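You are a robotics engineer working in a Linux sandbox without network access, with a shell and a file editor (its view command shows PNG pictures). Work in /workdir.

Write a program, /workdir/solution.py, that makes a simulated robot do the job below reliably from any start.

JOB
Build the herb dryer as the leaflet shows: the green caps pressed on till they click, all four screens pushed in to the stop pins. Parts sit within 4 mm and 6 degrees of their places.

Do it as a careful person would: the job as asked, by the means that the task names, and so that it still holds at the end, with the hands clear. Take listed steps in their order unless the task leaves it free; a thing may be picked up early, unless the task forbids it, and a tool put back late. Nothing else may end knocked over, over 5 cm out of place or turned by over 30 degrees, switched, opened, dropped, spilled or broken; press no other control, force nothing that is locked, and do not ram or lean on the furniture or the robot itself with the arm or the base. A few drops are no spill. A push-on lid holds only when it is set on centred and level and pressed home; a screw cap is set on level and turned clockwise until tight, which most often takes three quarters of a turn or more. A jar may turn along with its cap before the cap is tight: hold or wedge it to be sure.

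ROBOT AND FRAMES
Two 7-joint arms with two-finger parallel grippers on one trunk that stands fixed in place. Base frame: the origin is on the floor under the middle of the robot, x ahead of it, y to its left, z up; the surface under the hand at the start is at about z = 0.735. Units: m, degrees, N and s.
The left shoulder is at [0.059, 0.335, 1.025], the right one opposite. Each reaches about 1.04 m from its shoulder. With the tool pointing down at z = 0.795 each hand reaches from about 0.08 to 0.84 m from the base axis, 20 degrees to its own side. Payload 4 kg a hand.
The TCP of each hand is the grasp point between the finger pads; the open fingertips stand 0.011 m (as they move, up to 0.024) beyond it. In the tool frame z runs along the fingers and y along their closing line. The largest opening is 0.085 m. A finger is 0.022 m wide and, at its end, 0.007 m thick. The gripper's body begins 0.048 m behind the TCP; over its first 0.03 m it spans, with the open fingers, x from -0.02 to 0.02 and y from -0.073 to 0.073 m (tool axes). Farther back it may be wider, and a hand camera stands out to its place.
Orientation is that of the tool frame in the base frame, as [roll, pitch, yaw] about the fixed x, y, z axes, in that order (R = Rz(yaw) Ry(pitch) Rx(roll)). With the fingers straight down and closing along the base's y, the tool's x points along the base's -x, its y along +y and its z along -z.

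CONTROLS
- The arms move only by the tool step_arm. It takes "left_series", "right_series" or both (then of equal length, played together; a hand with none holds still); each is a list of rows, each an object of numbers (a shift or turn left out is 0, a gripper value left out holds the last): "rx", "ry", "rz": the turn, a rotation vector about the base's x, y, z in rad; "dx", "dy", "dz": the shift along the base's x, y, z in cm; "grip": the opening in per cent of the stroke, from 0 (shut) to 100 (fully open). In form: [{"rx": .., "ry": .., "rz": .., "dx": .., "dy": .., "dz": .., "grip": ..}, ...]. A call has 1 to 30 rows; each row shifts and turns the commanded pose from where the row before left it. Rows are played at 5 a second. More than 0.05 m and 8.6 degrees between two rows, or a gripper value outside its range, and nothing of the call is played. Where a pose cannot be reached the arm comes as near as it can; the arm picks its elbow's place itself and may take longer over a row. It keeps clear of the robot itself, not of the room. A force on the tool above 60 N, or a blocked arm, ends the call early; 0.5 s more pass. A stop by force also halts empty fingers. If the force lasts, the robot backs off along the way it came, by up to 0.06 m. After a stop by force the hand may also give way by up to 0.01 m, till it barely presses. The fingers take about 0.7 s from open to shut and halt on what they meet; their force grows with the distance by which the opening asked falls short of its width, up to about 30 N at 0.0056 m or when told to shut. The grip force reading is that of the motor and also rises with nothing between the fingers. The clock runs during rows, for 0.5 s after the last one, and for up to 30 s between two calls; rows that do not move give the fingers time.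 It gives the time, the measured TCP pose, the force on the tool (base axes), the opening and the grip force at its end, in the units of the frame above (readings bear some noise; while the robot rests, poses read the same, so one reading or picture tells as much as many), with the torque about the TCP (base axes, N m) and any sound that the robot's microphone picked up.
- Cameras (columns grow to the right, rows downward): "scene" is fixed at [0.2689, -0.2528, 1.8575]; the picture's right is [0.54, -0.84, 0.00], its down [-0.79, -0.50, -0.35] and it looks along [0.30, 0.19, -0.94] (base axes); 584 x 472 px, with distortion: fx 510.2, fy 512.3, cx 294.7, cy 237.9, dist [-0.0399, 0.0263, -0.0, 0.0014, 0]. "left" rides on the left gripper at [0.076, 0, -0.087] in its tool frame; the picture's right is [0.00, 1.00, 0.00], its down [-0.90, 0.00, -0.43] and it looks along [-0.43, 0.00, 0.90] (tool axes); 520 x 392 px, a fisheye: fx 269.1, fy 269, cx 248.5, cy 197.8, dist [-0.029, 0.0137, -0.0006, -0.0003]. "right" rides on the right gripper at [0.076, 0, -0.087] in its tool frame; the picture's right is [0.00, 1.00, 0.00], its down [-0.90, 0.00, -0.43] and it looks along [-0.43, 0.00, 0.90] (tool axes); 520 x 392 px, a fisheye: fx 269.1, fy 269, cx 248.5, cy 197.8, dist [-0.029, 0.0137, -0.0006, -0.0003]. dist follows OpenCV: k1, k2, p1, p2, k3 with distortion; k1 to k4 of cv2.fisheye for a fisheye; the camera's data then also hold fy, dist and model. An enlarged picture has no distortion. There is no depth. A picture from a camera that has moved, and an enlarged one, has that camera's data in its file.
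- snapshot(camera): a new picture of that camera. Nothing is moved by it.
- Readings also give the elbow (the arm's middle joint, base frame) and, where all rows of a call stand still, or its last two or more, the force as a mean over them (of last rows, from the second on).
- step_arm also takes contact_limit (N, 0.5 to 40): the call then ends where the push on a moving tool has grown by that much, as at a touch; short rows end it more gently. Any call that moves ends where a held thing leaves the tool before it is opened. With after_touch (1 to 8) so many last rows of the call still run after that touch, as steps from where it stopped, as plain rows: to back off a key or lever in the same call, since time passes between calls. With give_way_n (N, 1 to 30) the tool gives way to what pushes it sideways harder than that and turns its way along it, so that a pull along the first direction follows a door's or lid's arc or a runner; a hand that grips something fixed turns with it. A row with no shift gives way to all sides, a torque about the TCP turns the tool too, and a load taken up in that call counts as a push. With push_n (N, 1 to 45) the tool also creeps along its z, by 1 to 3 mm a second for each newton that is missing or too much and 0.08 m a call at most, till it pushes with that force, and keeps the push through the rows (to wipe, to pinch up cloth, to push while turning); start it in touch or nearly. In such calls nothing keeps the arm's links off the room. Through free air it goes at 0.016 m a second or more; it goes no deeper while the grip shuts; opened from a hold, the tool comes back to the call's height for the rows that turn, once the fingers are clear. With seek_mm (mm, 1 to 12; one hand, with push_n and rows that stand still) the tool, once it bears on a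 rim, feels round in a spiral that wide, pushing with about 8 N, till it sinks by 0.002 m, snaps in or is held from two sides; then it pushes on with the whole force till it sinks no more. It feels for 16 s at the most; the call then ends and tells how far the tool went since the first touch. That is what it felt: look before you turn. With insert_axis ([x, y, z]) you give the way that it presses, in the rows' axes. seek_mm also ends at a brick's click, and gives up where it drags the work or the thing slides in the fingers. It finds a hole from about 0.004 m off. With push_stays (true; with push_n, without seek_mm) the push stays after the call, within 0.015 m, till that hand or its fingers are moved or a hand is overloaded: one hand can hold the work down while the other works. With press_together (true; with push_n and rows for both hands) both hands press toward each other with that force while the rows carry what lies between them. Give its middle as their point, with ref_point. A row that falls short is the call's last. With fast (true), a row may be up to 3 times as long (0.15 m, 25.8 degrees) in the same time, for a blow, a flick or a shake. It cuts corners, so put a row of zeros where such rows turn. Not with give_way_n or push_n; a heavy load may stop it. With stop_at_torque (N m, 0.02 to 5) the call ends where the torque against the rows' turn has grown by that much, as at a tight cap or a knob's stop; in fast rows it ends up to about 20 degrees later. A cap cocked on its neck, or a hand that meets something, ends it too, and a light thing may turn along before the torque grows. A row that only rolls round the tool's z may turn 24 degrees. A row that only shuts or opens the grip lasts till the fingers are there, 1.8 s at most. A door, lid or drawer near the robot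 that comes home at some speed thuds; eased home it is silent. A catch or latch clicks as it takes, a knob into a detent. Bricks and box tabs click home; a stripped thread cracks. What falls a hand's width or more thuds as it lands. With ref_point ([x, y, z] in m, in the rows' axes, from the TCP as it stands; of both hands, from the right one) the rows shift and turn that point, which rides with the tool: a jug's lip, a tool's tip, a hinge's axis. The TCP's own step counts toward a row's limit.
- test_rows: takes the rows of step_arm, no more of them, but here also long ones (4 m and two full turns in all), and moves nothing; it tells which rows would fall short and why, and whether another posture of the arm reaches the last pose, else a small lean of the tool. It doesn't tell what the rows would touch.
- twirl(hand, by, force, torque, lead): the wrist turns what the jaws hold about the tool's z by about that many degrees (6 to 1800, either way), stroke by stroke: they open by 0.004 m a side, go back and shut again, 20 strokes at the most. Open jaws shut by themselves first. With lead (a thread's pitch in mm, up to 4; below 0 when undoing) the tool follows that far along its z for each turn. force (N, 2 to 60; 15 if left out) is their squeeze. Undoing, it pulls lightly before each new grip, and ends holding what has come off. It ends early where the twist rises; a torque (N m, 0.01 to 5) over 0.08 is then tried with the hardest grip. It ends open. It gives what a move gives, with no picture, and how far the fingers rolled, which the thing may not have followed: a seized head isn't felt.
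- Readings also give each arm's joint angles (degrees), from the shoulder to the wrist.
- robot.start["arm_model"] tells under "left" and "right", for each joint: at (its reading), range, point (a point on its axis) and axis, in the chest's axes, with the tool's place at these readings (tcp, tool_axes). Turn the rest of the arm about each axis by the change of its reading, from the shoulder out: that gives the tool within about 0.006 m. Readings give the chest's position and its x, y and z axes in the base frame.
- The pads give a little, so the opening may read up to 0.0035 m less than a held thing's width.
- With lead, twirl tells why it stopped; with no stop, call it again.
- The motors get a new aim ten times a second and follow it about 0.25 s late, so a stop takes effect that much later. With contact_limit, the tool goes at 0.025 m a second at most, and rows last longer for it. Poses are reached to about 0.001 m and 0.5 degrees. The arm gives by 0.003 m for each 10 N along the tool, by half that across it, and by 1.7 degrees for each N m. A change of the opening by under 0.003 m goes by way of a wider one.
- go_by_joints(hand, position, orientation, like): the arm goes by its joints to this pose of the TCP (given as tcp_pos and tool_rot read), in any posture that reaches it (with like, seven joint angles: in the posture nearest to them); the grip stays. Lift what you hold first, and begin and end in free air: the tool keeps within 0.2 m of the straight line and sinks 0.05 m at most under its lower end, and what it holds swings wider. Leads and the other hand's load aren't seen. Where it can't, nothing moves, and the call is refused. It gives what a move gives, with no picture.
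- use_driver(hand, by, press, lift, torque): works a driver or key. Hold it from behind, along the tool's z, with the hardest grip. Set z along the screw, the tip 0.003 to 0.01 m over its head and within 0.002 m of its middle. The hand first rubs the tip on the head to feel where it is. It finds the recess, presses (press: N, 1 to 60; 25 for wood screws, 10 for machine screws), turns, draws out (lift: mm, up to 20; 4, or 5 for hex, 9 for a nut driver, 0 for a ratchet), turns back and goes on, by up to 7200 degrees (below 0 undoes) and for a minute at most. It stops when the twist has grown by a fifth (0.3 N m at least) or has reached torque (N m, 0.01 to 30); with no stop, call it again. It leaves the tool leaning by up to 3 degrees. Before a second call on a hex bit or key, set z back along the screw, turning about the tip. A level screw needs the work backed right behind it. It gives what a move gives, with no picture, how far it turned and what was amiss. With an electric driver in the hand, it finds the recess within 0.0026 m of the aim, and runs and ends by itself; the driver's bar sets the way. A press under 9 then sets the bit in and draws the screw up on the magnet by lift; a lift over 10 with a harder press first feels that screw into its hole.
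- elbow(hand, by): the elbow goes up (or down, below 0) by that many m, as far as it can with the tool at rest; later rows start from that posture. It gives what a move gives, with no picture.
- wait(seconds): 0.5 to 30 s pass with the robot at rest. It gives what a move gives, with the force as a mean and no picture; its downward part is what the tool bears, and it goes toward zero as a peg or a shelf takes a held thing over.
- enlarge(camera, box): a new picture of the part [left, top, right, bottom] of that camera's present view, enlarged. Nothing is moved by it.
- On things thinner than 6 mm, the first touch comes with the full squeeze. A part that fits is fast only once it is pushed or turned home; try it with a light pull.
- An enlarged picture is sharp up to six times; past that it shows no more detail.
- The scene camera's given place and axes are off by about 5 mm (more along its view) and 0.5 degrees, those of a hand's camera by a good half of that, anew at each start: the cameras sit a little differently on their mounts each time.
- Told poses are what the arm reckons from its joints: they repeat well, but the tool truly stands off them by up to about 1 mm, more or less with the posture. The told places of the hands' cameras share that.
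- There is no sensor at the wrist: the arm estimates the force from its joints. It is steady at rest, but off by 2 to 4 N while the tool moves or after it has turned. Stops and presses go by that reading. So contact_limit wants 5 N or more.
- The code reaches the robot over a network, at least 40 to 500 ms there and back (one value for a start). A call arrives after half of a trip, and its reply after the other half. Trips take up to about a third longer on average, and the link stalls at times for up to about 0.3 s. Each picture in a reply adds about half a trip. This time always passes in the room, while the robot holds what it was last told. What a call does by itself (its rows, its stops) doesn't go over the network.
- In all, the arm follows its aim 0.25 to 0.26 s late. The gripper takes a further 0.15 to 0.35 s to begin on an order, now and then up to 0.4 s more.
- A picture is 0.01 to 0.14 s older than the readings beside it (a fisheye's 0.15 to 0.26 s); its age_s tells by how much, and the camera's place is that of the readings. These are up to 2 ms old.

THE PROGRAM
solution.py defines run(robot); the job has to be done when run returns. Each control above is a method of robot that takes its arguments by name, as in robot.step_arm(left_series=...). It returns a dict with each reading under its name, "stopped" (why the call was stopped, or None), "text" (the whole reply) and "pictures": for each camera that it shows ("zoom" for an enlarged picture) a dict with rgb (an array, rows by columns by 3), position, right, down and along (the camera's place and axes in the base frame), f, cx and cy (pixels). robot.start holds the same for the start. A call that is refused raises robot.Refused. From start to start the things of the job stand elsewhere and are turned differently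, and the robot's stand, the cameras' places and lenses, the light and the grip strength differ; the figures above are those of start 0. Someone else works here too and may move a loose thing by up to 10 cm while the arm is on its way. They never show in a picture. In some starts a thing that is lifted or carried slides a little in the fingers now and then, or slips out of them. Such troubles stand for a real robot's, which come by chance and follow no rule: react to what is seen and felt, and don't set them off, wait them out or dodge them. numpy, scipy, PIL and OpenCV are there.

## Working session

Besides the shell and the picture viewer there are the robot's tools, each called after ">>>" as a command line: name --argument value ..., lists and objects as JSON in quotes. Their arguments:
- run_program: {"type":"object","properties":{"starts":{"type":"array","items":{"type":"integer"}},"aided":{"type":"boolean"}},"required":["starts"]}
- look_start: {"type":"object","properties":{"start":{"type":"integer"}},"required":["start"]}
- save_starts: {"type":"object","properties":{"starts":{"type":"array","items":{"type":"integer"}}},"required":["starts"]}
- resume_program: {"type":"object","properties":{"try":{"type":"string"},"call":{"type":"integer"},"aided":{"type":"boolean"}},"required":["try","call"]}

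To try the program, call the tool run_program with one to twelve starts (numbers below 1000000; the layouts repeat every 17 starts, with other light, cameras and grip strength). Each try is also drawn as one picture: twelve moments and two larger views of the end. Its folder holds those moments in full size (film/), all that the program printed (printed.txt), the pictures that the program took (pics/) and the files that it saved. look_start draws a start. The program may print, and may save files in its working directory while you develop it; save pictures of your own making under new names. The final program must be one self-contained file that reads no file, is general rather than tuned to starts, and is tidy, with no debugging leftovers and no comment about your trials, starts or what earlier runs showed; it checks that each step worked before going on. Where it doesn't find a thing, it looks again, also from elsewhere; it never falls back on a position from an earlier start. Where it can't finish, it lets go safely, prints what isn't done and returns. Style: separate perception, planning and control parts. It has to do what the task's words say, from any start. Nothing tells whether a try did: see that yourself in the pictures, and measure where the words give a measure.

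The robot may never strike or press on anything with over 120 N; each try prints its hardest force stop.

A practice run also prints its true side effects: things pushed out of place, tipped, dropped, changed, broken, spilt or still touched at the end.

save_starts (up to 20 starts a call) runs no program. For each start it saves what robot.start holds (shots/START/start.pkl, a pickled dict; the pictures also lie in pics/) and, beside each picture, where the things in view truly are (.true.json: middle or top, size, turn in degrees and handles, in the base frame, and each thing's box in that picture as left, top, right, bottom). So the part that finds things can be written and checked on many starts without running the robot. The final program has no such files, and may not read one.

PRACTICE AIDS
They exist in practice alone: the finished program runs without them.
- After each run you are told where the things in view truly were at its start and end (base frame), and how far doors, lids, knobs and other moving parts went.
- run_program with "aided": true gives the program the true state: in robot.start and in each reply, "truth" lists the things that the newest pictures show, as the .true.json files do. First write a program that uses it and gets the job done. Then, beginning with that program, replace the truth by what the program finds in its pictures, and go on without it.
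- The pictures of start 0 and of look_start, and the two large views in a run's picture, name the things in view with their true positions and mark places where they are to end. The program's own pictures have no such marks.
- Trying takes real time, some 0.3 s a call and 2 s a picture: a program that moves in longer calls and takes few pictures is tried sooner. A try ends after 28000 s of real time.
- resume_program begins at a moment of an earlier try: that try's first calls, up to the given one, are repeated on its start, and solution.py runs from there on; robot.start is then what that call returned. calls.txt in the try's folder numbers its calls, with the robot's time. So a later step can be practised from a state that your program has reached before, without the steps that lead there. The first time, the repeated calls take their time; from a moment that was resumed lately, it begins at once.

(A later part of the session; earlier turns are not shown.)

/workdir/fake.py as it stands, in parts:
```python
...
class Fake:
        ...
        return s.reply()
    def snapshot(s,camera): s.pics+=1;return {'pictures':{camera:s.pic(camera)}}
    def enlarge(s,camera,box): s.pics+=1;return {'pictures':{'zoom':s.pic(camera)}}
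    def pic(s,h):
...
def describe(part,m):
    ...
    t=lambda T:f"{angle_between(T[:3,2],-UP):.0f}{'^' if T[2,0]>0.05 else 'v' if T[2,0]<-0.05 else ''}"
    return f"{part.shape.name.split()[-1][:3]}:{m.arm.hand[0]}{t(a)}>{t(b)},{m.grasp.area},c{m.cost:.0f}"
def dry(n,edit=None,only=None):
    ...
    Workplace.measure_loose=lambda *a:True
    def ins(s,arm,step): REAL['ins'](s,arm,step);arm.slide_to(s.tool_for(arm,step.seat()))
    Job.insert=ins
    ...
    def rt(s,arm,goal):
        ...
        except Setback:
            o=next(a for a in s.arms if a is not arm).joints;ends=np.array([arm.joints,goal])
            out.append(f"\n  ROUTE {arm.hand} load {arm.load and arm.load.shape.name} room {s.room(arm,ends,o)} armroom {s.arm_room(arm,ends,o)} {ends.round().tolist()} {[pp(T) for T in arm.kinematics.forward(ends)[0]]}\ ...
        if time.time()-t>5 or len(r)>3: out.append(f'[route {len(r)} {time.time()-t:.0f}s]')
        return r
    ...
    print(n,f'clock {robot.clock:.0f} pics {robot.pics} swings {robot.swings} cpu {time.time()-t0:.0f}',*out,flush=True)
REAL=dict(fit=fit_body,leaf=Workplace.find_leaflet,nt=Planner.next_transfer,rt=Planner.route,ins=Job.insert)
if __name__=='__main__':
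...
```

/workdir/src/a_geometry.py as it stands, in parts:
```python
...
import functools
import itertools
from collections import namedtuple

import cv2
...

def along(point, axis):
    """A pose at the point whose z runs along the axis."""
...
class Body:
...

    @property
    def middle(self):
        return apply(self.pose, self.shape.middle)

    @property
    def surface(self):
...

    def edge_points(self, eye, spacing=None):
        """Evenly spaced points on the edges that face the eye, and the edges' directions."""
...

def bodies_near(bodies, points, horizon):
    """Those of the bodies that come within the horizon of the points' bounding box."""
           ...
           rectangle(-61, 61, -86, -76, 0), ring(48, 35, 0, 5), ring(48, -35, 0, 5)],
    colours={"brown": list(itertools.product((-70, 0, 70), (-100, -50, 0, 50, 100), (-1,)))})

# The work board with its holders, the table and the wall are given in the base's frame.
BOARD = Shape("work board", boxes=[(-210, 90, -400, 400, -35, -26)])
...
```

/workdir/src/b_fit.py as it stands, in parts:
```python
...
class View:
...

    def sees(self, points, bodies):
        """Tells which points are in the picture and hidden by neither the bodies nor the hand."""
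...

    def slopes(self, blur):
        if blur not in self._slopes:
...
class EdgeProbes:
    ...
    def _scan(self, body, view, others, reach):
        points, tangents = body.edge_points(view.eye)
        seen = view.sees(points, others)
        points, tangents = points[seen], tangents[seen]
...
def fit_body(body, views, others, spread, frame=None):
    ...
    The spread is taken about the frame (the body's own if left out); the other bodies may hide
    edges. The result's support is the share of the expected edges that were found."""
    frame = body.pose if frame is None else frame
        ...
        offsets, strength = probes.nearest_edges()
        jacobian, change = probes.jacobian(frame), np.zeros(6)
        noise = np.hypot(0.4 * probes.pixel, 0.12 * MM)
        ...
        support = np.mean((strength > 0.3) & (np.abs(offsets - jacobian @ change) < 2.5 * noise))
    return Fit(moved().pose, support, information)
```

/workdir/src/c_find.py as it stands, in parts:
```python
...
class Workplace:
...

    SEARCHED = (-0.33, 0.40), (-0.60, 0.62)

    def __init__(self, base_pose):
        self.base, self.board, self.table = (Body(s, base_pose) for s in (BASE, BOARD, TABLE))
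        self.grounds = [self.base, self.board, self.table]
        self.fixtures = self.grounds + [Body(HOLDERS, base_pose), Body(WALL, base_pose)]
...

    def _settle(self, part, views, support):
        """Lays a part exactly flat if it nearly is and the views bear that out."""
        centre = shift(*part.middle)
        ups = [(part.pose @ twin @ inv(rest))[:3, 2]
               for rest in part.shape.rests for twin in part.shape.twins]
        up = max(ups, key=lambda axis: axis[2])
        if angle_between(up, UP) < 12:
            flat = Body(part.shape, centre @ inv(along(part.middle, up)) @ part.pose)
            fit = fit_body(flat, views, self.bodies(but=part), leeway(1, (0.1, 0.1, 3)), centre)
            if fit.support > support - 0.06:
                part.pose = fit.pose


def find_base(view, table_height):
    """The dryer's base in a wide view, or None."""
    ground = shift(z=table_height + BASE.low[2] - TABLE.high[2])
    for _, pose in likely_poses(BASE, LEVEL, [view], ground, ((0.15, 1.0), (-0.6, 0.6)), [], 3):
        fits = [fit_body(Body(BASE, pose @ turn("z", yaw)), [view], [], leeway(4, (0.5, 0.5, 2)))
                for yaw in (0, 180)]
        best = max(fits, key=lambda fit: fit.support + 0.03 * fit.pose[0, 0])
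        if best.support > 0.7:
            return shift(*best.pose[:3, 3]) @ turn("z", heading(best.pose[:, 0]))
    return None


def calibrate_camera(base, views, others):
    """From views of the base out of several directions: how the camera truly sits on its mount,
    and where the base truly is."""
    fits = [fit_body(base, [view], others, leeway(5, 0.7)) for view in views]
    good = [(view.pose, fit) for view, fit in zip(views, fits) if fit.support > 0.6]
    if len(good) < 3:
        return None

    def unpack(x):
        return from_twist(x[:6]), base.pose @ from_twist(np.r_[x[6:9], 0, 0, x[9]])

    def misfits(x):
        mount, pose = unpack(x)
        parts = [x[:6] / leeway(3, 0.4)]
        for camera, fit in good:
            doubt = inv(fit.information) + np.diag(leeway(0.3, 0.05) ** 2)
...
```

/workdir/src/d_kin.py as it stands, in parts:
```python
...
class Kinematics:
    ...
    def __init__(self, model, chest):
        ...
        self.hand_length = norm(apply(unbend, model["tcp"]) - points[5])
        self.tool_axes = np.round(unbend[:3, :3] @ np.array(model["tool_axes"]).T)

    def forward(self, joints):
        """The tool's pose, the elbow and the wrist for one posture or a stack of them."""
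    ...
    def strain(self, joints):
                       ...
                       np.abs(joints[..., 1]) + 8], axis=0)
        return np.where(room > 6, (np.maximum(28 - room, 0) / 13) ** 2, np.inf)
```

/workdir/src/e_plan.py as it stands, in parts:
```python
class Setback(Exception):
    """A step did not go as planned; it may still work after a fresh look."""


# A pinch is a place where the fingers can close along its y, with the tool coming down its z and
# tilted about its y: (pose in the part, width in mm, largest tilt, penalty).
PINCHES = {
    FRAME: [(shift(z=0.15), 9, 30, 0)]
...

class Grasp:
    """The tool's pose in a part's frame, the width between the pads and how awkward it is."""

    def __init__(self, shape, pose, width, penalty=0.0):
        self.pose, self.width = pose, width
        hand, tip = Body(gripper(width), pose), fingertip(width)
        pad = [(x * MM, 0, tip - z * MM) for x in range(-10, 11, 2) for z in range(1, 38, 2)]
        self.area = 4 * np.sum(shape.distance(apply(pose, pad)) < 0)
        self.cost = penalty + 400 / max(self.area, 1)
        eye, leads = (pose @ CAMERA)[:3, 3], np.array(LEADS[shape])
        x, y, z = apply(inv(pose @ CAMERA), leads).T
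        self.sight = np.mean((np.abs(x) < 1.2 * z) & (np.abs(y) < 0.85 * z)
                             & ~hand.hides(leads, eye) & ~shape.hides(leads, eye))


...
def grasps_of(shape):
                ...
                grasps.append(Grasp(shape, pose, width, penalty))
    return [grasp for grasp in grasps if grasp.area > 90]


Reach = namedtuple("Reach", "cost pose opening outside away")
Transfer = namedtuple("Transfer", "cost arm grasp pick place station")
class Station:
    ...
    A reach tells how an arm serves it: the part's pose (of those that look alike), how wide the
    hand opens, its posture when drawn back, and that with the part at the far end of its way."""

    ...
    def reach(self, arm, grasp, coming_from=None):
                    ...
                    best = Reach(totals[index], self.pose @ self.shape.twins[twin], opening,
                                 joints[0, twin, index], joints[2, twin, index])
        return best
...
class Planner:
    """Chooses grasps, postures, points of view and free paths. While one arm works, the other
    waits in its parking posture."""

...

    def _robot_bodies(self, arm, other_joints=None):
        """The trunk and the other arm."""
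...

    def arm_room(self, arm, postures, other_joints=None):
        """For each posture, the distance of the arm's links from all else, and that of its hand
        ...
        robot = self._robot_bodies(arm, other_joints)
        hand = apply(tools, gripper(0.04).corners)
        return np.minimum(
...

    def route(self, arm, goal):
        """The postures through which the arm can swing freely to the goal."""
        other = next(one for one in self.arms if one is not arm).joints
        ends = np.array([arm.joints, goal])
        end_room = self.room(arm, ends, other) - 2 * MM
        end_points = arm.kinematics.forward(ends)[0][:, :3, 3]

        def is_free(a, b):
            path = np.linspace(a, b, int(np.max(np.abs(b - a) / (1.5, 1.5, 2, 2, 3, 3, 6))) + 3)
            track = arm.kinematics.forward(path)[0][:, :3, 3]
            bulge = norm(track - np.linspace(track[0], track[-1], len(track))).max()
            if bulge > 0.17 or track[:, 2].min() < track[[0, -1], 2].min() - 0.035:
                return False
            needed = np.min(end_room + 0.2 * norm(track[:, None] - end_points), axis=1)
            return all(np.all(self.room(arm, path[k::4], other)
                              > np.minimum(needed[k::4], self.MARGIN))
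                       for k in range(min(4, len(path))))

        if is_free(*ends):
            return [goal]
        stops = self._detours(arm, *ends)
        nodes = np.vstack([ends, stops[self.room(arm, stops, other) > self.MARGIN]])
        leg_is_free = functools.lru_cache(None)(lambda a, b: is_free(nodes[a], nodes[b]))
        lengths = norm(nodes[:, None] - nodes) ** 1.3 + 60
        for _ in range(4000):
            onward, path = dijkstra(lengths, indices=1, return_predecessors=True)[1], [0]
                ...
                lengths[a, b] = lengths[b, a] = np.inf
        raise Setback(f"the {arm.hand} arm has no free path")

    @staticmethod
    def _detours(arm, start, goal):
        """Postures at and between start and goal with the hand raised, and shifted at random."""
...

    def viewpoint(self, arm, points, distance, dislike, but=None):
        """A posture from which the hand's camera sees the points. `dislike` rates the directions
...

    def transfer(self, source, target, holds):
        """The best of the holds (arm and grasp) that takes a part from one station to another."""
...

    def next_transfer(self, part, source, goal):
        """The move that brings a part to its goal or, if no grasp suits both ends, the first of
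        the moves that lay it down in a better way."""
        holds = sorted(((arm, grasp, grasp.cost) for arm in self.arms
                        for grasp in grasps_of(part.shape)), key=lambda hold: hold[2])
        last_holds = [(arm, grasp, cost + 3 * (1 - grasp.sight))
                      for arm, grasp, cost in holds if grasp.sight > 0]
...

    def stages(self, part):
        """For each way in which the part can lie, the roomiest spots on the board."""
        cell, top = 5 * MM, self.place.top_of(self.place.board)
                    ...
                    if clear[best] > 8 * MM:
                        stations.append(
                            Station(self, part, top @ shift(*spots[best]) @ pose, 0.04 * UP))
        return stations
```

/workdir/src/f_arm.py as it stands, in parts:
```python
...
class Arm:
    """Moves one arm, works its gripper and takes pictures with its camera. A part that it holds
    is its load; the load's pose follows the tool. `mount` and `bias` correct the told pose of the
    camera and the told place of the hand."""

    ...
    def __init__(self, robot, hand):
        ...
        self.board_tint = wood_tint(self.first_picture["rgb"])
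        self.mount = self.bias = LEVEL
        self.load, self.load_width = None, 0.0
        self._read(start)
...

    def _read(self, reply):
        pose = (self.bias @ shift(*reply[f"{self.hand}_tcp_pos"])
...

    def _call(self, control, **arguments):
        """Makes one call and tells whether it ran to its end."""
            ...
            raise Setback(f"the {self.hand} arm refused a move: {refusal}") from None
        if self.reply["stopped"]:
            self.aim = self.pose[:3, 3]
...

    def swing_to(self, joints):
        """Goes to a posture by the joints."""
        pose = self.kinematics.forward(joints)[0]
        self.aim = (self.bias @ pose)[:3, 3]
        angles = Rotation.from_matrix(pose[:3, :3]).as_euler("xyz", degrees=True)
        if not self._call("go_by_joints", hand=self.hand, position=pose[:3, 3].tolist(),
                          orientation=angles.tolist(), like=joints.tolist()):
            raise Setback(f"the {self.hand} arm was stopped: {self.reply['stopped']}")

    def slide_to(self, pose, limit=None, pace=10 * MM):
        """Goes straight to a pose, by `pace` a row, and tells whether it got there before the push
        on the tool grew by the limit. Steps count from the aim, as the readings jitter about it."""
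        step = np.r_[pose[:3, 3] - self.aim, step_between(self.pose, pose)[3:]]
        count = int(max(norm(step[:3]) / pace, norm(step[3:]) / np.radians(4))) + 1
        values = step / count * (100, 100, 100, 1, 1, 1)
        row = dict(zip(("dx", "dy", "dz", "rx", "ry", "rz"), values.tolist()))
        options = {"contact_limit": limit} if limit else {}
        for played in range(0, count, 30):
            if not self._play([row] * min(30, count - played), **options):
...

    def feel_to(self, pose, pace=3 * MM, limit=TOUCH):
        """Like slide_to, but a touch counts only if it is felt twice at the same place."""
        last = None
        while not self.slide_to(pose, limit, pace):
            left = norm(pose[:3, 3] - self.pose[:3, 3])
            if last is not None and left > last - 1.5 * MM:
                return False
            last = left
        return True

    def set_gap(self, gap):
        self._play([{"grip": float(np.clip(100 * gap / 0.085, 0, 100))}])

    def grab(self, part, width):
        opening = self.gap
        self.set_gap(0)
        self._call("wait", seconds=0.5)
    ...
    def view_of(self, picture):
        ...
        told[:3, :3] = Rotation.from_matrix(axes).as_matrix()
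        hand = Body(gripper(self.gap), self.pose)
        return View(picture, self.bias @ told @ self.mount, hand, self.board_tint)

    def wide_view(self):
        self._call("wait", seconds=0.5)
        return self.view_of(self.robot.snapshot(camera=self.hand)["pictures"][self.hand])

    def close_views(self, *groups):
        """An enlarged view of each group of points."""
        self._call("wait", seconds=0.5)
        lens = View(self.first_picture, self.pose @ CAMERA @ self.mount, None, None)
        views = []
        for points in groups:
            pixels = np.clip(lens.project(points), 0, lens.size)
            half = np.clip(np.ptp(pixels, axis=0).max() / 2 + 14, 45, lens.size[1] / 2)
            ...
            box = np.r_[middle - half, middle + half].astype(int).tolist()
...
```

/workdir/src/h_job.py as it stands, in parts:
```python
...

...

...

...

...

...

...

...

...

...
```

View /tmp/o.png

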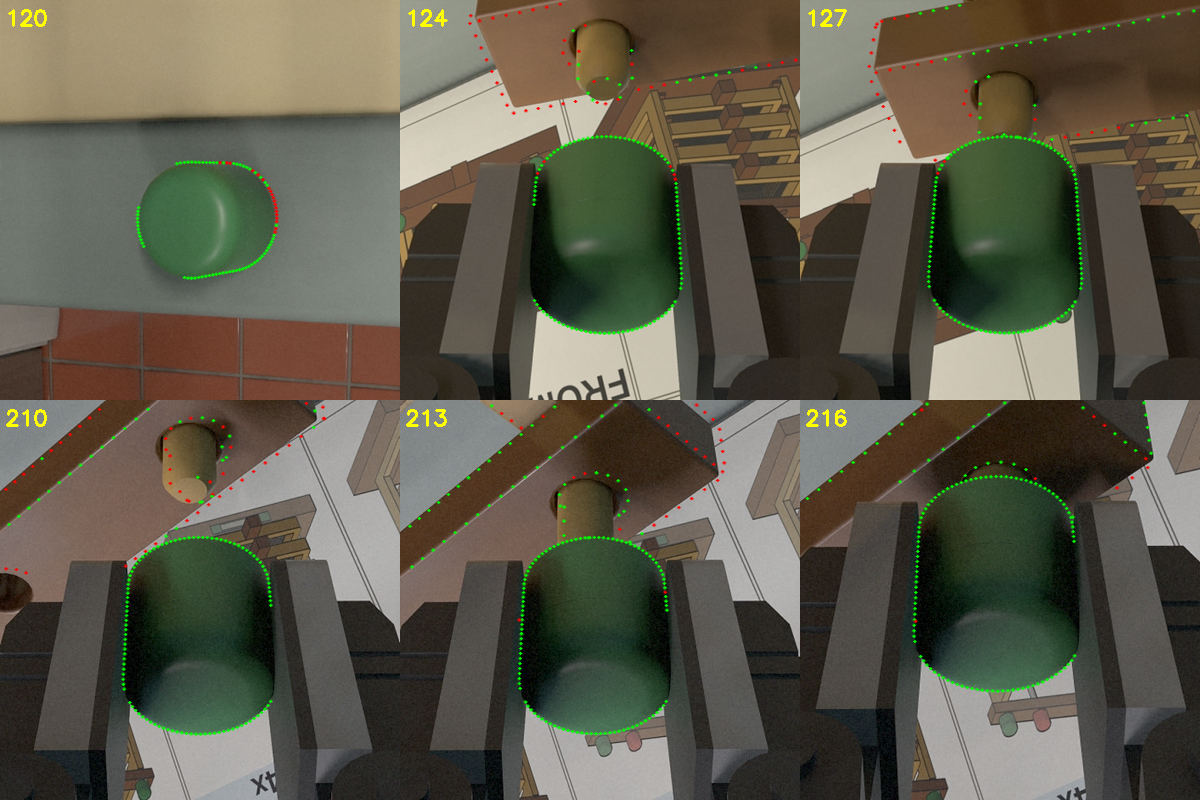

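```bash
cd /workdir && python3 lg.py 009_start6 200 226 'J |base' | grep -v "T pin\|T screen\|T cap" | cut -c1-120; echo; python3 lg.py 009_start6 485 512 'J |base|#' | grep -v "T pin\|T screen" | cut -c1-120
```

```text
200 T rail (346 16 793) -90.0 0
200 l rows8(-0.1 0 44.8) (345.9 22.2 813.0) F(0 0 -3) gap20.1
202 #89 rail s0.94 (344.7 16.8 791.8)(0 0.3 0.4) d(-0.8 -1.1 -0.7)(-0.3 0.2 0.3)
203 T rail (419 -15 1006) -94.0 10
203 l J (418.6 -6.1 1024.9) F(-2 -1 -2) gap20.1
204 T rail (472 16 970) -90.0 1
204 l J (472.2 22.1 989.7) F(-4 0 -2) gap20.1
204 INSERT 
205 T rail (472 16 970) -90.0 0
206 #91 rail s0.96 (470.8 16.1 969.3)(-0.2 0.5 0.4) d(0.2 -0.1 0.2)(-0.1 -0.1 0)
206 #93 frame s0.79 (519.5 -62.4 752.5)(-0.1 0.1 0.1) d(-0.7 -0.2 0)(0.1 0 -0.1)
206 #94 frame s0.78 (519.4 98.5 753.5)(-0.3 0 -179.8) d(0.2 -0.2 0.1)(0.1 0 0)
207 T rail (472 18 961) -90.0 5
207 l rows2(0.8 1.2 -8.6) L7.0 (472.3 22.6 981.5) F(1 1 2) gap20.1
207 PASS_GATE 
208 T rail (473 19 962) -90.0 5
209 #95 rail s0.92 (472.0 20.2 960.4)(4.8 -0.3 0.4) d(0.2 1.3 0.1)(0.1 0 0)
209 #97 frame s0.73 (519.4 -61.9 752.7)(-0.3 0.1 0) d(-0.1 0.7 0.1)(-0.1 0 -0.1)
209 #98 frame s0.89 (518.4 98.6 753.1)(-0.1 -0.1 -179.9) d(-0.9 0.5 -0.4)(-0.3 0 -0.1)
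210 T rail (471 18 957) -90.0 5
210 l rows2(-0.7 -0.2 -3.2) L7.0 (471.5 22.5 977.8) F(0 -1 -1) gap20.1
211 T rail (471 18 949) -90.0 3
211 l rows10(0 0 -9.9) L7.0 (471.4 22.1 968.8) F(0 -1 3) gap20.1
213 #99 rail s0.96 (470.3 19.1 947.7)(2.6 0.4 0.4) d(-0.2 -0.4 0.3)(-2.0 0.1 0.1)
214 T rail (472 18 962) -90.0 3
214 l rows2(0.1 0.1 13.9) (471.8 22.7 982.3) F(0 -1 -3) gap20.1
216 #101 rail s0.94 (471.2 19.6 960.6)(2.9 0 0.4) d(0.1 -0.2 -0.4)(-0.2 0 0)
216 #103 frame s0.77 (519.4 -62.2 752.8)(-0.3 0 0) d(-0.1 -0.2 0.1)(-0.1 0 -0.1)
216 #104 frame s0.87 (518.2 98.5 753.1)(-0.1 -0.1 -179.9) d(-0.2 -0.1 0)(0 0 0)
217 T rail (472 18 958) -90.0 5
217 l rows2(-0.1 -0.3 -3.8) L7.0 (471.6 21.6 978.2) F(0 -1 2) gap20.1
218 T rail (472 18 949) -90.0 3
218 l rows10(0 0.1 -9.9) L7.0 (471.5 21.7 968.8) F(0 1 4) gap20.1
220 #105 rail s0.95 (470.5 19.4 947.6)(2.7 0 0.3) d(-0.2 -0.1 0.5)(-2.0 0.1 0)
221 T rail (471 19 962) -90.0 3
221 l rows2(0 0.1 13.9) (471.0 23.0 982.8) F(0 -1 -2) gap20.1
223 #107 rail s0.92 (470.5 20.8 961.5)(2.9 0 0.3) d(0.3 0.3 -0.2)(-0.2 -0.1 -0.1)
223 #109 frame s0.81 (519.6 -62.4 753.0)(-0.5 0 0) d(0.1 0.2 0.2)(-0.2 0 0)
223 #110 frame s0.90 (518.0 99.1 753.3)(-0.3 -0.1 -179.9) d(-0.1 0.3 0.2)(0.2 0 0)
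224 T rail (472 19 958) -90.0 5
224 l rows2(0 -0.3 -4.1) L7.0 (471.6 22.0 978.3) F(1 0 0) gap20.1
225 T rail (471 19 949) -89.0 3
225 l rows10(0 0 -10.0) L7.0 (471.2 21.3 968.9) F(-1 0 5) gap20.1

487 r rows2(0 0.3 -3.9) L7.0 (478.6 -70.9 972.2) F(1 0 1) gap18.6
488 T cap (475 -65 948) 99.0 1
488 r rows8(0.1 0 -8.0) L7.0 (479.4 -70.3 966.5) F(-1 1 5) gap18.6
491 T rail (473 16 923) -90.0 0
491 r rows2(-0.1 -0.2 11.7) (479.0 -71.4 975.5) F(1 0 -2) gap18.6
494 r rows2(0 -0.5 -4.2) L7.0 (479.1 -71.3 971.4) F(-1 0 1) gap18.6
495 T frame (521 91 845) -90.0 1
495 T cap (569 94 938) -149.0 0
495 T cap (569 -67 938) 120.0 0
495 T cap (474 -67 944) 99.0 1
495 r rows8(0 -0.1 -7.9) L7.0 (478.4 -72.3 963.3) F(-1 1 2) gap18.6
496 T rail (570 14 923) 90.0 0
496 T rail (473 14 923) -90.0 0
496 T cap (570 -66 938) 120.0 0
496 T cap (474 -67 945) 99.0 1
498 T rail (570 16 923) 90.0 0
498 T frame (522 -60 846) 90.0 0
498 T rail (473 15 923) -89.0 0
498 T cap (569 96 938) -148.0 0
498 T cap (570 -65 938) 120.0 0
498 T cap (475 -65 943) 99.0 0
498 r rows1(0.3 0.8 -1.8) L7.0 (479.4 -70.9 961.4) F(-1 0 0) gap18.6
499 T frame (522 -60 845) 90.0 0
499 T cap (569 -64 938) 120.0 0
499 T cap (474 -65 938) 99.0 0
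499 r rows7(0 0 -6.9) L7.0 (478.2 -69.8 956.9) F(-4 -1 5) gap18.6 heard: snap
500 T cap (473 -64 938) 99.0 0
500 r rows12(0.3 -0.2 -11.2) L35 (478.3 -70.1 955.6) F(-4 0 19) gap18.6
501 T cap (474 -64 938) 99.0 0
501 r rows2(-0.7 0.6 11.4) (478.4 -70.4 955.7) F(1 0 -1) gap18.6
502 r rows1(0 0 0) grip41 (478.4 -70.4 955.8) F(1 1 -1) gap35.7
503 r rows5(15.9 -15.8 39.3) (494.6 -86.8 995.4) F(0 1 -1) gap35.7
503 INSPECT 
504 r J (470.5 -76.7 1041.7) F(-1 2 -1) gap35.7
507 r J (404.2 -65.0 987.5) F(-1 -3 0) gap35.7
508 r J (411.2 16.9 974.5) F(0 -2 -1) gap35.7
510 INSPECT -(472.0 -66.1 938.3)(-2.6 -2.6 135.0) ENTERED seated=True off(0.1 -1.6 1.4)(3.6 0 0)
510 FIT_PART ===== left cap of the front rail
510 INSPECT 
511 r J (471.8 -99.6 1016.0) F(-1 0 0) gap35.7
512 r J (551.3 -376.7 940.8) F(-2 0 0) gap35.7
```

```bash
cd /workdir && python3 lg.py 009_start6 566 602 'J |base|truth top|truth side|truth green|truth gauze' | cut -c1-120
```

```text
566 r rows4(-5.3 12.5 -15.6) L7.0 (417.2 -347.4 969.2) F(1 1 0) gap35.0
567 r rows7(-3.5 13.4 -23.2) L7.0 (413.7 -333.6 946.4) F(-2 0 0) gap35.0
568 T pin (415 -325 839) -90.0 2
568 r rows1(0 0 0) grip0 (413.6 -333.7 946.4) F(-1 1 -1) gap17.5
569 T pin (414 -325 839) -90.0 2
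570 T pin (414 -325 909) -90.0 1
570 r rows12(0 -0.1 69.9) (413.3 -333.8 1015.4) F(0 0 -2) gap17.5
572 #308 pin s0.87 (414.8 -322.3 811.3)(-1.4 -0.2 106.5) d(-0.2 0.9 0)(-0.3 -0.7 0.2)
573 T pin (569 -143 1156) -103.0 23
573 r J (527.3 -154.8 1253.8) F(0 1 -3) gap17.5
574 T pin (571 -19 1043) -122.0 1
574 r J (567.1 -26.2 1149.7) F(-1 0 -2) gap17.5
574 INSERT 
578 #310 pin s0.98 (570.4 -18.6 944.5)(-0.6 0.9 75.1) d(-0.6 0.6 -1.0)(-0.2 0.1 0.2)
578 #312 rail s0.82 (567.9 15.2 922.7)(0.6 -1.1 0.1) d(-0.6 -2.0 -0.1)(0.1 0 -0.5)
579 T pin (568 -23 1034) -122.0 1
579 r rows3(-0.6 -5.3 -9.6) L7.0 (566.0 -31.9 1140.3) F(1 -1 -2) gap17.5
579 PASS_GATE 
580 T pin (568 -23 1034) -121.0 1
583 #314 pin s0.92 (566.5 -19.7 935.8)(0.6 0 75.1) d(0.5 0.2 -0.1)(0 0 -0.1)
583 #316 rail s0.79 (568.2 16.1 922.3)(0.3 -1.1 -0.1) d(0.3 0.9 -0.3)(-0.3 0 -0.2)
584 T pin (569 -21 1031) -121.0 1
584 r rows2(-0.2 1.3 -3.1) L7.0 (566.1 -30.8 1137.3) F(-1 0 1) gap17.5
585 T pin (569 -22 1021) -121.0 1
585 r rows11(0 0.1 -10.1) L7.0 (566.6 -30.2 1127.4) F(0 -1 -2) gap17.5
586 T pin (570 -22 1021) -121.0 1
587 #318 pin s0.98 (568.6 -20.5 922.8)(-0.1 0.5 75.3) d(-0.6 -0.7 0.3)(-0.4 0.1 0.1)
587 #319 pin s0.98 (568.5 -20.8 922.8)(-0.1 0.5 75.3) d(-0.6 -0.9 0.3)(-0.4 0.1 0.1)
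588 T pin (569 -21 873) -121.0 1
588 r rows30(-0.1 0 -146.2) L7.0 (565.9 -30.4 979.9) F(-1 0 -1) gap17.5
588 PASS_GATE 
589 T pin (569 -21 874) -121.0 1
592 #320 pin s0.84 (568.7 -17.7 775.5)(-0.1 -0.4 75.3) d(0.6 0.7 -0.1)(0.4 -0.4 0)
592 #321 pin s0.83 (568.9 -16.6 775.5)(-0.1 -0.7 75.4) d(0.6 1.3 -0.2)(0.7 -0.4 0.1)
592 #322 rail s0.84 (568.0 14.3 922.4)(0.6 -1.0 -0.1) d(-0.2 -1.7 0)(0.3 0 0)
593 T pin (568 -22 871) -121.0 2
593 r rows2(0.1 -2.4 -2.8) L7.0 (566.5 -32.6 977.1) F(1 1 0) gap17.5
594 T pin (568 -22 860) -121.0 2
594 r rows10(-0.1 0.1 -9.8) L7.0 (565.6 -32.8 966.7) F(1 -2 -1) gap17.5
595 T pin (568 -22 861) -121.0 2
596 #324 pin s0.87 (567.0 -16.0 762.3)(0.6 -1.4 75.2) d(0.3 0.9 -0.4)(0.5 -0.1 0)
596 #325 pin s0.86 (576.4 -8.6 762.2)(-1.6 -4.0 75.4) d(5.0 5.0 -0.7)(2.5 -2.9 0.1)
597 T pin (568 -23 855) -121.0 2
597 r rows2(-0.1 0.1 -5.5) L7.0 (566.0 -32.6 962.0) F(-1 2 -1) gap17.5
598 T pin (569 -22 850) -121.0 2
598 r rows7(-0.1 0.1 -7.0) L7.0 (566.4 -32.3 956.5) F(0 1 2) gap17.5
599 r rows1(0.4 0.1 1.1) (566.4 -32.4 956.5) F(0 1 3) gap17.5
600 T pin (568 -21 849) -121.0 0
600 r rows1(0 0 0) grip40 (565.9 -32.6 955.2) F(0 -1 0) gap34.6
601 r rows5(-5.8 -23.1 37.1) (560.8 -55.4 993.2) F(-1 -1 1) gap34.6
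601 INSPECT 
602 r J (572.1 -60.4 1022.9) F(2 -1 1) gap33.8
```

```bash
cd /workdir && cat > t13.py <<'EOF'
from rep import *
cases=[]
for run in ['009_start0','009_start6','009_start12']:
    seen=set()
    for i,r in fits(run).items():
        if r['shape']=='green cap' and len(r['views'])==2 and 'zoom' in r['views'][0][0] and r['support']>0.85 and r['out'][2,2]>0.99 and r['call'] not in seen and r['out'][2,3]<0.8:
            seen.add(r['call']);cases.append((run,i))
for run,i in cases:
    r,b,V,O=case(run,i);b.pose=shift(*b.pose[:3,3]);o=[]
    for v in V:
        f=fit_body(b,[v],O,leeway((2,2,10),0.01),along(b.middle,v.eye-b.middle))
        o+=[f"{100*(norm(f.pose[:3,3]-v.eye)/norm(b.middle-v.eye)-1):.1f}% s{f.support:.2f} sl{angle_between(v.eye-b.middle,UP):.0f}"]
    print(run,i,(b.middle*1000).round(1),o,v.size,round(v.focal))
EOF
python3 t13.py
```

```text
009_start0 145 [ 563.7 -516.3  745.3] ['-0.3% s0.87 sl25', '0.2% s0.95 sl24'] [520 520] 1423
009_start0 196 [573.4 289.9 750.6] ['-0.1% s0.98 sl25', '0.9% s1.00 sl25'] [520 520] 1433
009_start0 220 [ 410.8 -545.6  742.8] ['0.3% s1.00 sl24', '0.7% s0.95 sl25'] [520 520] 1427
009_start0 244 [702.2 354.4 743.5] ['0.5% s1.00 sl25', '1.2% s1.00 sl12'] [520 520] 1419
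009_start6 195 [313.  129.9 751.7] ['0.5% s1.00 sl25', '1.8% s1.00 sl25'] [520 520] 1438
009_start6 219 [501.6 458.9 742.4] ['1.3% s1.00 sl26', '1.0% s1.00 sl25'] [520 520] 1434
009_start12 215 [560.8 -38.  778.4] ['-1.4% s0.83 sl38', '-1.2% s0.78 sl52'] [520 520] 1438
009_start12 285 [ 523.8 -451.5  742.3] ['0.2% s1.00 sl25', '0.2% s1.00 sl25'] [520 520] 1442
009_start12 309 [392.5 461.8 743.1] ['1.1% s1.00 sl26', '1.6% s1.00 sl27'] [520 520] 1452
009_start12 333 [ 528.2 -498.   742.1] ['0.2% s1.00 sl25', '0.2% s1.00 sl25'] [520 520] 1444
009_start12 357 [561.2 -37.9 778.2] ['-1.6% s0.82 sl38', '1.2% s0.87 sl52'] [520 520] 1438
```

```bash
cd /workdir && python3 - <<'EOF'
from ed import edit
edit('src/a_geometry.py',
('    def edge_points(self','def bodies_near'),'''    def edge_points(self, eye, spacing, within=None, most=600):
        """Evenly spaced points on the edges that face the eye, and the edges' directions.
        `within` tells which points are wanted at all."""
        ends = apply(self.pose, self.shape.outline(apply(inv(self.pose), eye)))
        runs = ends[:, 1] - ends[:, 0]
        spans = np.r_[0, np.cumsum(norm(np.cross(runs, unit(ends.mean(1) - eye))) + 1e-9)]
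        place = np.interp(np.arange(0.3 * MM, spans[-1], spacing), spans, np.arange(len(spans)))
        index = place.astype(int)
        points = ends[index, 0] + (place - index)[:, None] * runs[index]
        chosen = np.flatnonzero(within(points)) if within else np.arange(len(points))
        chosen = chosen[::len(chosen) // most + 1]
        chosen = chosen[~self.hides(points[chosen], eye, own=True)]
        return points[chosen], unit(runs[index[chosen]])


''',
'''def along(point, axis):''','''def roll_pitch_yaw(pose):
    yaw = heading(pose[:, 0])
    rest = turn("z", -yaw) @ pose
    return [heading((rest[1, 1], -rest[1, 2])), heading((rest[0, 0], -rest[2, 0])), yaw]


def along(point, axis):''',
"most=600","most=1200")
edit('src/b_fit.py',
('    def sees(self','    def slopes'),'''    def contains(self, points):
        pixels = self.project(points)
        return np.all((pixels > 3) & (pixels < self.size - 4), axis=-1)

    def sees(self, points, bodies):
        """Tells which points are in the picture and hidden by neither the bodies nor the hand."""
        seen = self.contains(points)
        for body in bodies_near([self.hand, *bodies], np.vstack([points, self.eye]), 0):
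            seen[seen] = ~body.hides(points[seen], self.eye)
        return seen

''',
"        points, tangents = body.edge_points(view.eye)\n","        spacing = max(0.5 * MM, 0.8 * norm(body.middle - view.eye) / view.focal)\n        points, tangents = body.edge_points(view.eye, min(spacing, MM), view.contains)\n",
('        jacobian, change = probes.jacobian(frame), np.zeros(6)','    return Fit(moved().pose, support'),'''        swell = np.sum(probes.normals * unit(probes.points - moved().middle), axis=1)
        jacobian, change = np.c_[probes.jacobian(frame), swell], np.zeros(7)
        prior = np.r_[spread, 0.25 * MM] ** -2
        noise = np.hypot(0.4 * probes.pixel, 0.12 * MM)
        for slack in (3.0, 2.0, 1.5, 1.5):
            misfit = (offsets - jacobian @ change) / (slack * noise)
            weights = strength ** 2 / (1 + misfit ** 2) / noise ** 2 * 0.2
            normal = jacobian.T @ (weights[:, None] * jacobian)
            change = np.linalg.solve(normal + np.diag(prior),
                                     jacobian.T @ (weights * offsets) - np.r_[twist, 0] * prior)
        twist, information = to_twist(from_twist(change[:6]) @ from_twist(twist)), normal[:6, :6]
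        support = np.mean((strength > 0.3) & (np.abs(offsets - jacobian @ change) < 2.5 * noise))
''',
'''    edges. The result's support is the share of the expected edges that were found."""''','''    edges. An outline may seem to swell a little, so its size says little about its distance. The
    result's support is the share of the expected edges that were found."""''')
edit('src/c_find.py',
('    def _settle(','def find_base'),'''    def _settle(self, part, views, support):
        """Lays a part exactly flat, and on the ground, if it nearly is and the views agree."""
        centre = shift(*part.middle)
        ups = [(part.pose @ twin @ inv(rest))[:3, 2]
               for rest in part.shape.rests for twin in part.shape.twins]
        up = max(ups, key=lambda axis: axis[2])
        if angle_between(up, UP) < 12:
            flat = Body(part.shape, centre @ inv(along(part.middle, up)) @ part.pose)
            ground = self.top_of(self.ground_under(part.middle) or self.table)
            if abs(height := flat.surface[:, 2].min() - ground[2, 3]) < 3.5 * MM:
                flat.pose = shift(z=-height) @ flat.pose
            fits = [fit_body(flat, [view], self.bodies(but=part), self.FLAT, centre)
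                    for view in views]
            if np.mean([fit.support for fit in fits]) > support - 0.06:
                steps = [step_between(flat.pose, fit.pose) for fit in fits]
                part.pose = stepped(flat.pose, np.mean(steps, axis=0))

    def line_up(self, outlooks, guides, point, others):
        """Measures fitted parts from several outlooks (each a list of views from one place) and
        shifts the views so that near the point they all agree on these parts. Gives the shift of
        each outlook, or None where it does not show them."""
        moves = [self._apparent_move(views, guides, point, others) for views in outlooks]
        stiffness, pull = np.diag([0.02, 0.02, 0.3]), np.zeros(3)
        for views, move in zip(outlooks, moves):
            if move is not None and self.base not in guides:
                ray = unit(views[0].eye - point)
                stiffness, pull = stiffness + np.eye(3) - np.outer(ray, ray), pull + move
        true_move = np.linalg.solve(stiffness, pull) * (1, 1, 0)
        trims, agreed = [], []
        for views, move in zip(outlooks, moves):
            ray = unit(views[0].eye - point)
            trims.append(None if move is None else shift(*true_move - ray * (ray @ true_move) - move))
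            for view in views if move is not None else ():
                view.pose = trims[-1] @ view.pose
                agreed.append(view)
        for guide in set(guides) - {self.base} if agreed else ():
            guide.pose = shift(*true_move) @ guide.pose
            fit = fit_body(guide, agreed, others + self.bodies(guide), self.PLAY[guide.shape])
            guide.pose = self.planted(guide.shape, fit.pose if fit.support > 0.5 else guide.pose)
        return trims

    def _apparent_move(self, views, guides, point, others):
        frame, spread = along(point, views[0].eye - point), leeway((2.5, 2.5, 0.05), 0.15)
        fits = {guide: fit_body(guide, views, others + self.bodies(guide), spread, frame)
                for guide in guides}
        moves = [apply(fit.pose @ inv(guide.pose), point) - point
                 for guide, fit in fits.items() if fit.support > 0.5]
        return np.mean(moves, axis=0) if moves else None

    def planted(self, shape, pose):
        """A fitted frame's foot stands in its slot, whatever its top does."""
        if shape is not FRAME:
            return pose
        x, y, _ = apply(inv(self.base.pose) @ pose, (0, 0, 0.18))
        foot = np.array([x, np.sign(y) * 0.0807, -SLOT_DEPTH])
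        yaw = heading((inv(self.base.pose) @ pose)[:, 0])
        return self.base.pose @ along(foot, np.array([0, y - foot[1], 0.18])) @ turn("z", yaw)


''',
'''    SEARCHED = (-0.33, 0.40), (-0.60, 0.62)
''','''    SEARCHED = (-0.33, 0.40), (-0.60, 0.62)
    FLAT = leeway((1.5, 1.5, 0.05), (0.1, 0.1, 2))
    PLAY = {FRAME: leeway((0.5, 0.3, 0.02), (0.7, 0.02, 0.08)),
            RAIL: leeway((0.7, 0.7, 0.02), (0.02, 0.02, 0.3))}
''')
edit('src/a_geometry.py','''# The work board with''','''SLOT_DEPTH = 18 * MM

# The work board with''',''', (-1,)))})

SLOT''',''', (-1,)))})
SLOT''')
edit('src/d_kin.py',
'''        self.tool_axes = np.round(unbend[:3, :3] @ np.array(model["tool_axes"]).T)
''','''        self.tool_axes = np.round(unbend[:3, :3] @ np.array(model["tool_axes"]).T)
        self.refused = []
''',
'''        return np.where(room > 6, (np.maximum(28 - room, 0) / 13) ** 2, np.inf)
''','''        return np.where((room > 6) & ~self.is_refused(joints),
                        (np.maximum(28 - room, 0) / 13) ** 2, np.inf)

    def is_refused(self, joints):
        """Tells which postures are like one that the robot would not take."""
        return np.any([np.abs(joints - posture).max(-1) < degrees
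                       for posture, degrees in self.refused], axis=0)
''')
edit('src/e_plan.py',
'''it may still work after a fresh look."""
''','''it may still work after a fresh look."""


class Refusal(Setback):
    """The robot would not make a move."""
''',
('class Grasp:','        eye, leads = '),'''class Grasp:
    """The tool's pose in a part's frame and the width between the pads; also how much of a pad
    covers the part (mm^2), how long their contact is (mm) and how much the camera sees."""

    def __init__(self, shape, pose, width, penalty=0.0):
        self.pose, self.width = pose, width
        hand, tip = Body(gripper(width), pose), fingertip(width)
        pad = np.array([(x, 0, -z) for x in range(-10, 11) for z in np.arange(0.5, 37)]) * MM
        self.area = np.sum(shape.distance(apply(pose, pad + tip * UP)) < 0)
        core = pad[(np.abs(pad[:, 0]) < 9 * MM) & (pad[:, 2] < -2 * MM)]
        contact = core[shape.distance(apply(pose, core + (0, width / 2 - 0.05 * MM, tip))) < 0]
        self.span = norm(np.ptp(contact, axis=0)) / MM if len(contact) else 0
        self.cost = penalty + 300 / max(self.area, 1) + 25 / max(self.span, 1)
''',
"if grasp.area > 90]",'''if grasp.area > 80 and grasp.span > 6]


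def presses():
    """The ways to set the shut fingers on the middle of a cap's top."""
    return [Grasp(CAP, shift(z=CAP.high[2]) @ turn("y", 180 + tilt)
                  @ shift(11 * MM * np.sign(tilt), 0, -fingertip(0)), 0.0)
            for tilt in range(-45, 46, 15)]''',
'"cost pose opening outside away")','"cost pose opening outside inside away")',
'''hand opens, its posture when drawn back, and that with the part at the far end of its way."""''','''hand opens, and its postures: drawn back, at the part, and at the far end of the part's way."""''',
"joints[0, twin, index], joints[2, twin, index])","*joints[:, twin, index])",
('    def _robot_bodies','    def arm_room'),'''    def _robot_bodies(self, arm, other_joints):
        """The trunk and the other arm, in each of the given postures or else parked."""
        other, bodies = arm.other, [Body(TRUNK, LEVEL)]
        for joints in other_joints or [self.parking[other]]:
            tool, elbow, wrist = other.kinematics.forward(joints)
            bodies += [Body(LINK, along(elbow, end - elbow))
                       for end in (other.kinematics.shoulder, wrist)]
            bodies.append(Body(gripper(other.gap), tool))
        return bodies

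''',
"hand = apply(tools, gripper(0.04).corners)","hand = apply(tools, np.vstack([gripper(0.04).corners, gripper(0.04).surface[::16]]))",
('    def route(self','        stops = self._detours'),'''    def route(self, arm, goal):
        """The postures through which the arm can swing freely to the goal."""
        for margin in (self.MARGIN, 0.6 * self.MARGIN):
            if postures := self._route(arm, goal, margin):
                return postures
        raise Setback(f"the {arm.hand} arm has no free path")

    def _route(self, arm, goal, margin):
        other, ends = [arm.other.joints], np.array([arm.joints, goal])
        end_room = self.room(arm, ends, other) - 2 * MM
        end_points = arm.kinematics.forward(ends)[0][:, :3, 3]

        def is_free(a, b):
            path = np.linspace(a, b, int(np.max(np.abs(b - a) / (1.5, 1.5, 2, 2, 3, 3, 6))) + 3)
            track = arm.kinematics.forward(path)[0][:, :3, 3]
            bulge = norm(track - np.linspace(track[0], track[-1], len(track))).max()
            dip = track[[0, -1], 2].min() - track[:, 2].min()
            if bulge > 0.17 or dip > 0.035 or np.any(arm.kinematics.is_refused(path[1:])):
                return False
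            needed = np.min(end_room + 0.2 * norm(track[:, None] - end_points), axis=1)
            return all(np.all(self.room(arm, path[k::4], other) > np.minimum(needed[k::4], margin))
                       for k in range(min(4, len(path))))

''',
"stops, other) > self.MARGIN]])","stops, other) > margin]])",
"range(4000)","range(1500)",
'''np.inf
        raise Setback(f"the {arm.hand} arm has no free path")

    @static''','''np.inf
        return None

    @static''',
('    def viewpoint(','    def transfer('),'''    def viewpoint(self, arm, points, distance, dislike, but=None, other_joints=None):
        """A posture from which the hand's camera sees the points. `dislike` rates the directions
        from the points to the eye, together with the tool poses."""
        target = (points.min(0) + points.max(0)) / 2
        directions = [UP] + [turn("ZY", [azimuth, slant])[:3, 2] for azimuth in range(0, 360, 30)
                             for slant in (12, 25, 38, 52, 65, 78)]
        eyes = np.array([target + scale * distance * d for scale in (1, 1.4) for d in directions])
        sights = np.array([along(eye, target - eye) for eye in eyes])
        tools = (sights[:, None] @ ROUND[::2] @ inv(SIGHT)).reshape(-1, 4, 4)
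        bodies = self.place.bodies(but) + self._robot_bodies(arm, other_joints)
        points = points[::len(points) // 40 + 1]
        lines = np.tile(points, (len(eyes), 1)), np.repeat(eyes, len(points), axis=0)
        hidden = np.any([body.hides(*lines) for body in bodies], axis=0)
        eye_costs = 8 * hidden.reshape(len(eyes), -1).mean(1) + 3 * norm(eyes - target) / distance
        joints, costs = arm.kinematics.inverse(tools)
        costs += travel_cost(arm.joints, joints)
        totals = (costs.min(1) + np.repeat(eye_costs, 12)
                  + dislike(np.repeat(unit(eyes - target), 12, axis=0), tools))
        order = np.argsort(totals)[:np.isfinite(totals).sum()]
        for first in range(0, len(order), 12):
            batch = order[first:first + 12]
            postures = joints[batch, costs[batch].argmin(1)]
            if (free := self.room(arm, postures, other_joints) > 1.4 * self.MARGIN).any():
                return postures[free][0]
        raise Setback(f"the {arm.hand} hand finds no point of view")

''',
'''    def stages(self, part):
        """For each way in which the part can lie, the roomiest spots on the board."""''','''    def stages(self, part, height=0.0):
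        """For each way in which the part can lie, the roomiest spots on (or over) the board."""''',
'''                        stations.append(
                            Station(self, part, top @ shift(*spots[best]) @ pose, 0.04 * UP))''','''                        lying = top @ shift(*spots[best] + height * UP) @ pose
                        stations.append(Station(self, part, lying, 0.04 * UP))''',
'''    """Chooses grasps, postures, points of view and free paths. While one arm works, the other
    waits in its parking posture."""''','''    """Chooses grasps, postures, points of view and free paths. While one arm gets about, the
    other waits, as a rule in its parking posture."""''',
'''    def next_transfer(''','''    def holds(self, shape):
        """Each arm with each grasp, the firmest first."""
        return sorted(((arm, grasp, grasp.cost) for arm in self.arms for grasp in grasps_of(shape)),
                      key=lambda hold: hold[2])

    def next_transfer(''',
'''        holds = sorted(((arm, grasp, grasp.cost) for arm in self.arms
                        for grasp in grasps_of(part.shape)), key=lambda hold: hold[2])
        last''','''        holds = self.holds(part.shape)
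        last''')
edit('src/f_arm.py',
'''`mount` and `bias` correct the told pose of the
    camera and the told place of the hand."""''','''`mount` and `bias` correct the told pose of the
    camera and the told place of the hand; `trim` does so for the pictures of one spot."""''',
"self.mount = self.bias = LEVEL\n","self.mount = self.bias = self.trim = LEVEL\n        self.other, self.clicks = None, 0\n",
('    def _call(','        if self.reply["stopped"]:'),'''    def _ask(self, control, **arguments):
        try:
            reply = getattr(self.robot, control)(**arguments)
        except self.robot.Refused as refusal:
            raise Refusal(f"the {self.hand} arm refused a call ({refusal})") from None
        self.clicks += bool(re.search("heard.*(snap|click)", reply["text"]))
        return reply

    def _call(self, control, **arguments):
        """Makes one move and tells whether it ran to its end."""
        self._read(self._ask(control, **arguments))
''',
('    def swing_to','    def slide_to'),'''    def swing_to(self, joints):
        """Goes to a posture by the joints, in shorter swings if the robot refuses a long one."""
        pose, sweep = self.kinematics.forward(joints)[0], np.abs(joints - self.joints).max()
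        try:
            arrived = self._call("go_by_joints", hand=self.hand, position=pose[:3, 3].tolist(),
                                 orientation=roll_pitch_yaw(pose).tolist(), like=joints.tolist())
        except Refusal:
            if sweep < 25:
                self.kinematics.refused.append((joints, 0.8 * sweep))
                raise
            self.swing_to((self.joints + joints) / 2)
            self.swing_to(joints)
            return
        if not arrived:
            raise Setback(f"the {self.hand} arm was stopped: {self.reply['stopped']}")
        self.aim, self.trim = (self.bias @ pose)[:3, 3], LEVEL

''',
('    def feel_to','    def set_gap'),'''    def feel_to(self, pose, pace=3 * MM, limit=TOUCH):
        """Like slide_to, but it gives up only at a touch that is felt twice at the same place.
        Tells whether the tool got there: a light touch just holds it back."""
        last = np.inf
        while not self.slide_to(pose, limit, pace) and self.way_to(pose) < last - 1.5 * MM:
            last = self.way_to(pose)
        return self.way_to(pose) < 2.5 * MM

    def way_to(self, pose):
        return norm(pose[:3, 3] - self.pose[:3, 3])

    def tool_for(self, pose):
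        """The tool's pose that puts the load at the given pose."""
        return self.load.nearest_twin(pose) @ inv(self.load.pose) @ self.pose

''',
'''        hand = Body(gripper(self.gap), self.pose)
        return View(picture, self.bias @ told @ self.mount, hand, self.board_tint)''','''        return View(picture, self.trim @ self.bias @ told @ self.mount, self.body, self.board_tint)''',
'''    def _read(self''','''    @property
    def body(self):
        return Body(gripper(self.gap), self.pose)

    def _read(self''',
'self.robot.snapshot(camera=self.hand)','self._ask("snapshot", camera=self.hand)',
'self.robot.enlarge(camera=self.hand, box=box)','self._ask("enlarge", camera=self.hand, box=box)',
'''        """An enlarged view of each group of points."""''','''        """An enlarged view of each group of points that needs a closer one than the one before."""''',
"        views = []\n","        views, last = [], np.inf\n",
('            middle = np.clip((pixels',None),'''            middle = np.clip((pixels.min(0) + pixels.max(0)) / 2, half, lens.size - half)
            if half < 0.55 * last:
                box, last = np.r_[middle - half, middle + half].astype(int).tolist(), half
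                reply = self._ask("enlarge", camera=self.hand, box=box)
                views.append(self.view_of(reply["pictures"]["zoom"]))
        return views
''')
edit('src/a_geometry.py',"import itertools\n","import itertools\nimport re\n",
"return [heading((rest[1, 1], -rest[1, 2])), heading((rest[0, 0], -rest[2, 0])), yaw]","return np.array([heading((rest[1, 1], -rest[1, 2])), heading((rest[0, 0], -rest[2, 0])), yaw])")
EOF
cat > src/g_steps.py <<'EOF'


# ======================================================================================
# The job
# ======================================================================================

# An opening on a part's way to its seat: how far from the seat the part is when it enters, the
# points of the part that enter, and the bodies that form the opening.
Gate = namedtuple("Gate", "distance lead guides")


class Step:
    """The fitting of one part. It goes to its seat along a straight way, against `direction`.

    standoff: how far before a gate it is lined up; probe: how far it is put in before that is
    checked; slack: how far its `mark` may end from its place (mm, along the base's axes); guides:
    the bodies that fix the seat; part: the body that sits there once the step is done."""

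    direction, standoff, probe = UP, 7 * MM, 6 * MM
    mark, slack = (0, 0, 0), (3, 3, 2.5)

    def __init__(self, name, base):
        self.name, self.base, self.part = name, base, None

    @property
    def way(self):
        """From the seat to where the part is well clear of its guides."""
        return (self.gates()[0].distance + max(self.standoff, 18 * MM)) * self.direction

    def before_seat(self, distance):
        return shift(*distance * self.direction) @ self.seat()

    def held_at(self, distance):
        """How the part is to be held at this distance from its seat."""
        return self.before_seat(distance)

    def surroundings(self, gate, radius):
        """Points around a gate's opening and around the lead of the part that waits before it."""
        leads = np.vstack([apply(self.held_at(gate.distance + ahead), gate.lead)
                           for ahead in (MM, self.standoff)])
        return (leads[:, None] + ring(0, 0, 0, radius, 4)[1:]).reshape(-1, 3)

    def offset(self, part):
        return apply(part.pose, self.mark) - apply(self.seat(), self.mark)

    def distance_left(self, part, gate=None):
        """How far the part, or its lead for a gate, has still to go."""
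        if gate is None:
            return self.offset(part) @ self.direction
        entering = self.held_at(gate.distance)
        pose = Body(self.shape, entering).nearest_twin(part.pose)
        return gate.distance + np.max((apply(pose, gate.lead) - apply(entering, gate.lead))
                                      @ self.direction)

    def is_entered(self, part):
        """Whether the part is somewhere between its first gate and its seat."""
        distance = np.clip(self.distance_left(part), 0, self.gates()[0].distance)
        return part.is_near(self.before_seat(distance), 12, 12)

    def is_seated(self, part):
        offset = self.offset(part) @ self.base.pose[:3, :3]
        return np.all(np.abs(offset) / MM < self.slack) and part.is_near(self.seat(), 12, 6)

    def resting_pose(self, part):
        """The seated part's pose, rid of what is only an error of measurement."""
        return self.seat()


class FrameStep(Step):
    """A frame tends to lean toward its runners. Set against the slot's inner wall, it cannot."""

    shape, probe, slack = FRAME, 5 * MM, (3.5, 3.5, 3.5)

    def __init__(self, name, base, side):
        super().__init__(name, base)
        self.side, self.guides = side, [base]

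    def gates(self):
        return [Gate(SLOT_DEPTH, [(-0.06, 0, 0), (0.06, 0, 0)], self.guides)]

    def seat(self):
        return (self.base.pose @ shift(0, 0.081 * self.side, -SLOT_DEPTH)
                @ turn("z", 90 + 90 * self.side))

    def held_at(self, distance):
        at_wall = shift(y=2.5 * MM) @ turn("x", 1.1) if distance < 10 * MM else LEVEL
        return self.before_seat(distance) @ at_wall

    def resting_pose(self, part):
        x, y, _ = apply(inv(self.seat()) @ part.pose, (0, 0, 0.18))
        return self.seat() @ along((x, 0, 0), np.array([0, y, 0.18]))

    def point(self, x, z):
        """A point in the fitted frame's middle plane; x counts toward the rear of the dryer."""
        return apply(self.part.pose, np.array([-self.side * x, 0, z]) * MM)


class RailStep(Step):
    """A rail is hooked aslant over the right dowel, which it then draws along till its other hole
    is over the left one."""

    shape, slack = RAIL, (3.5, 3.5, 3)

    def __init__(self, name, base, frames, x):
        super().__init__(name, base)
        self.frames, self.x = frames, x

    @property
    def guides(self):
        return [frame.part for frame in self.frames]

    def gates(self):
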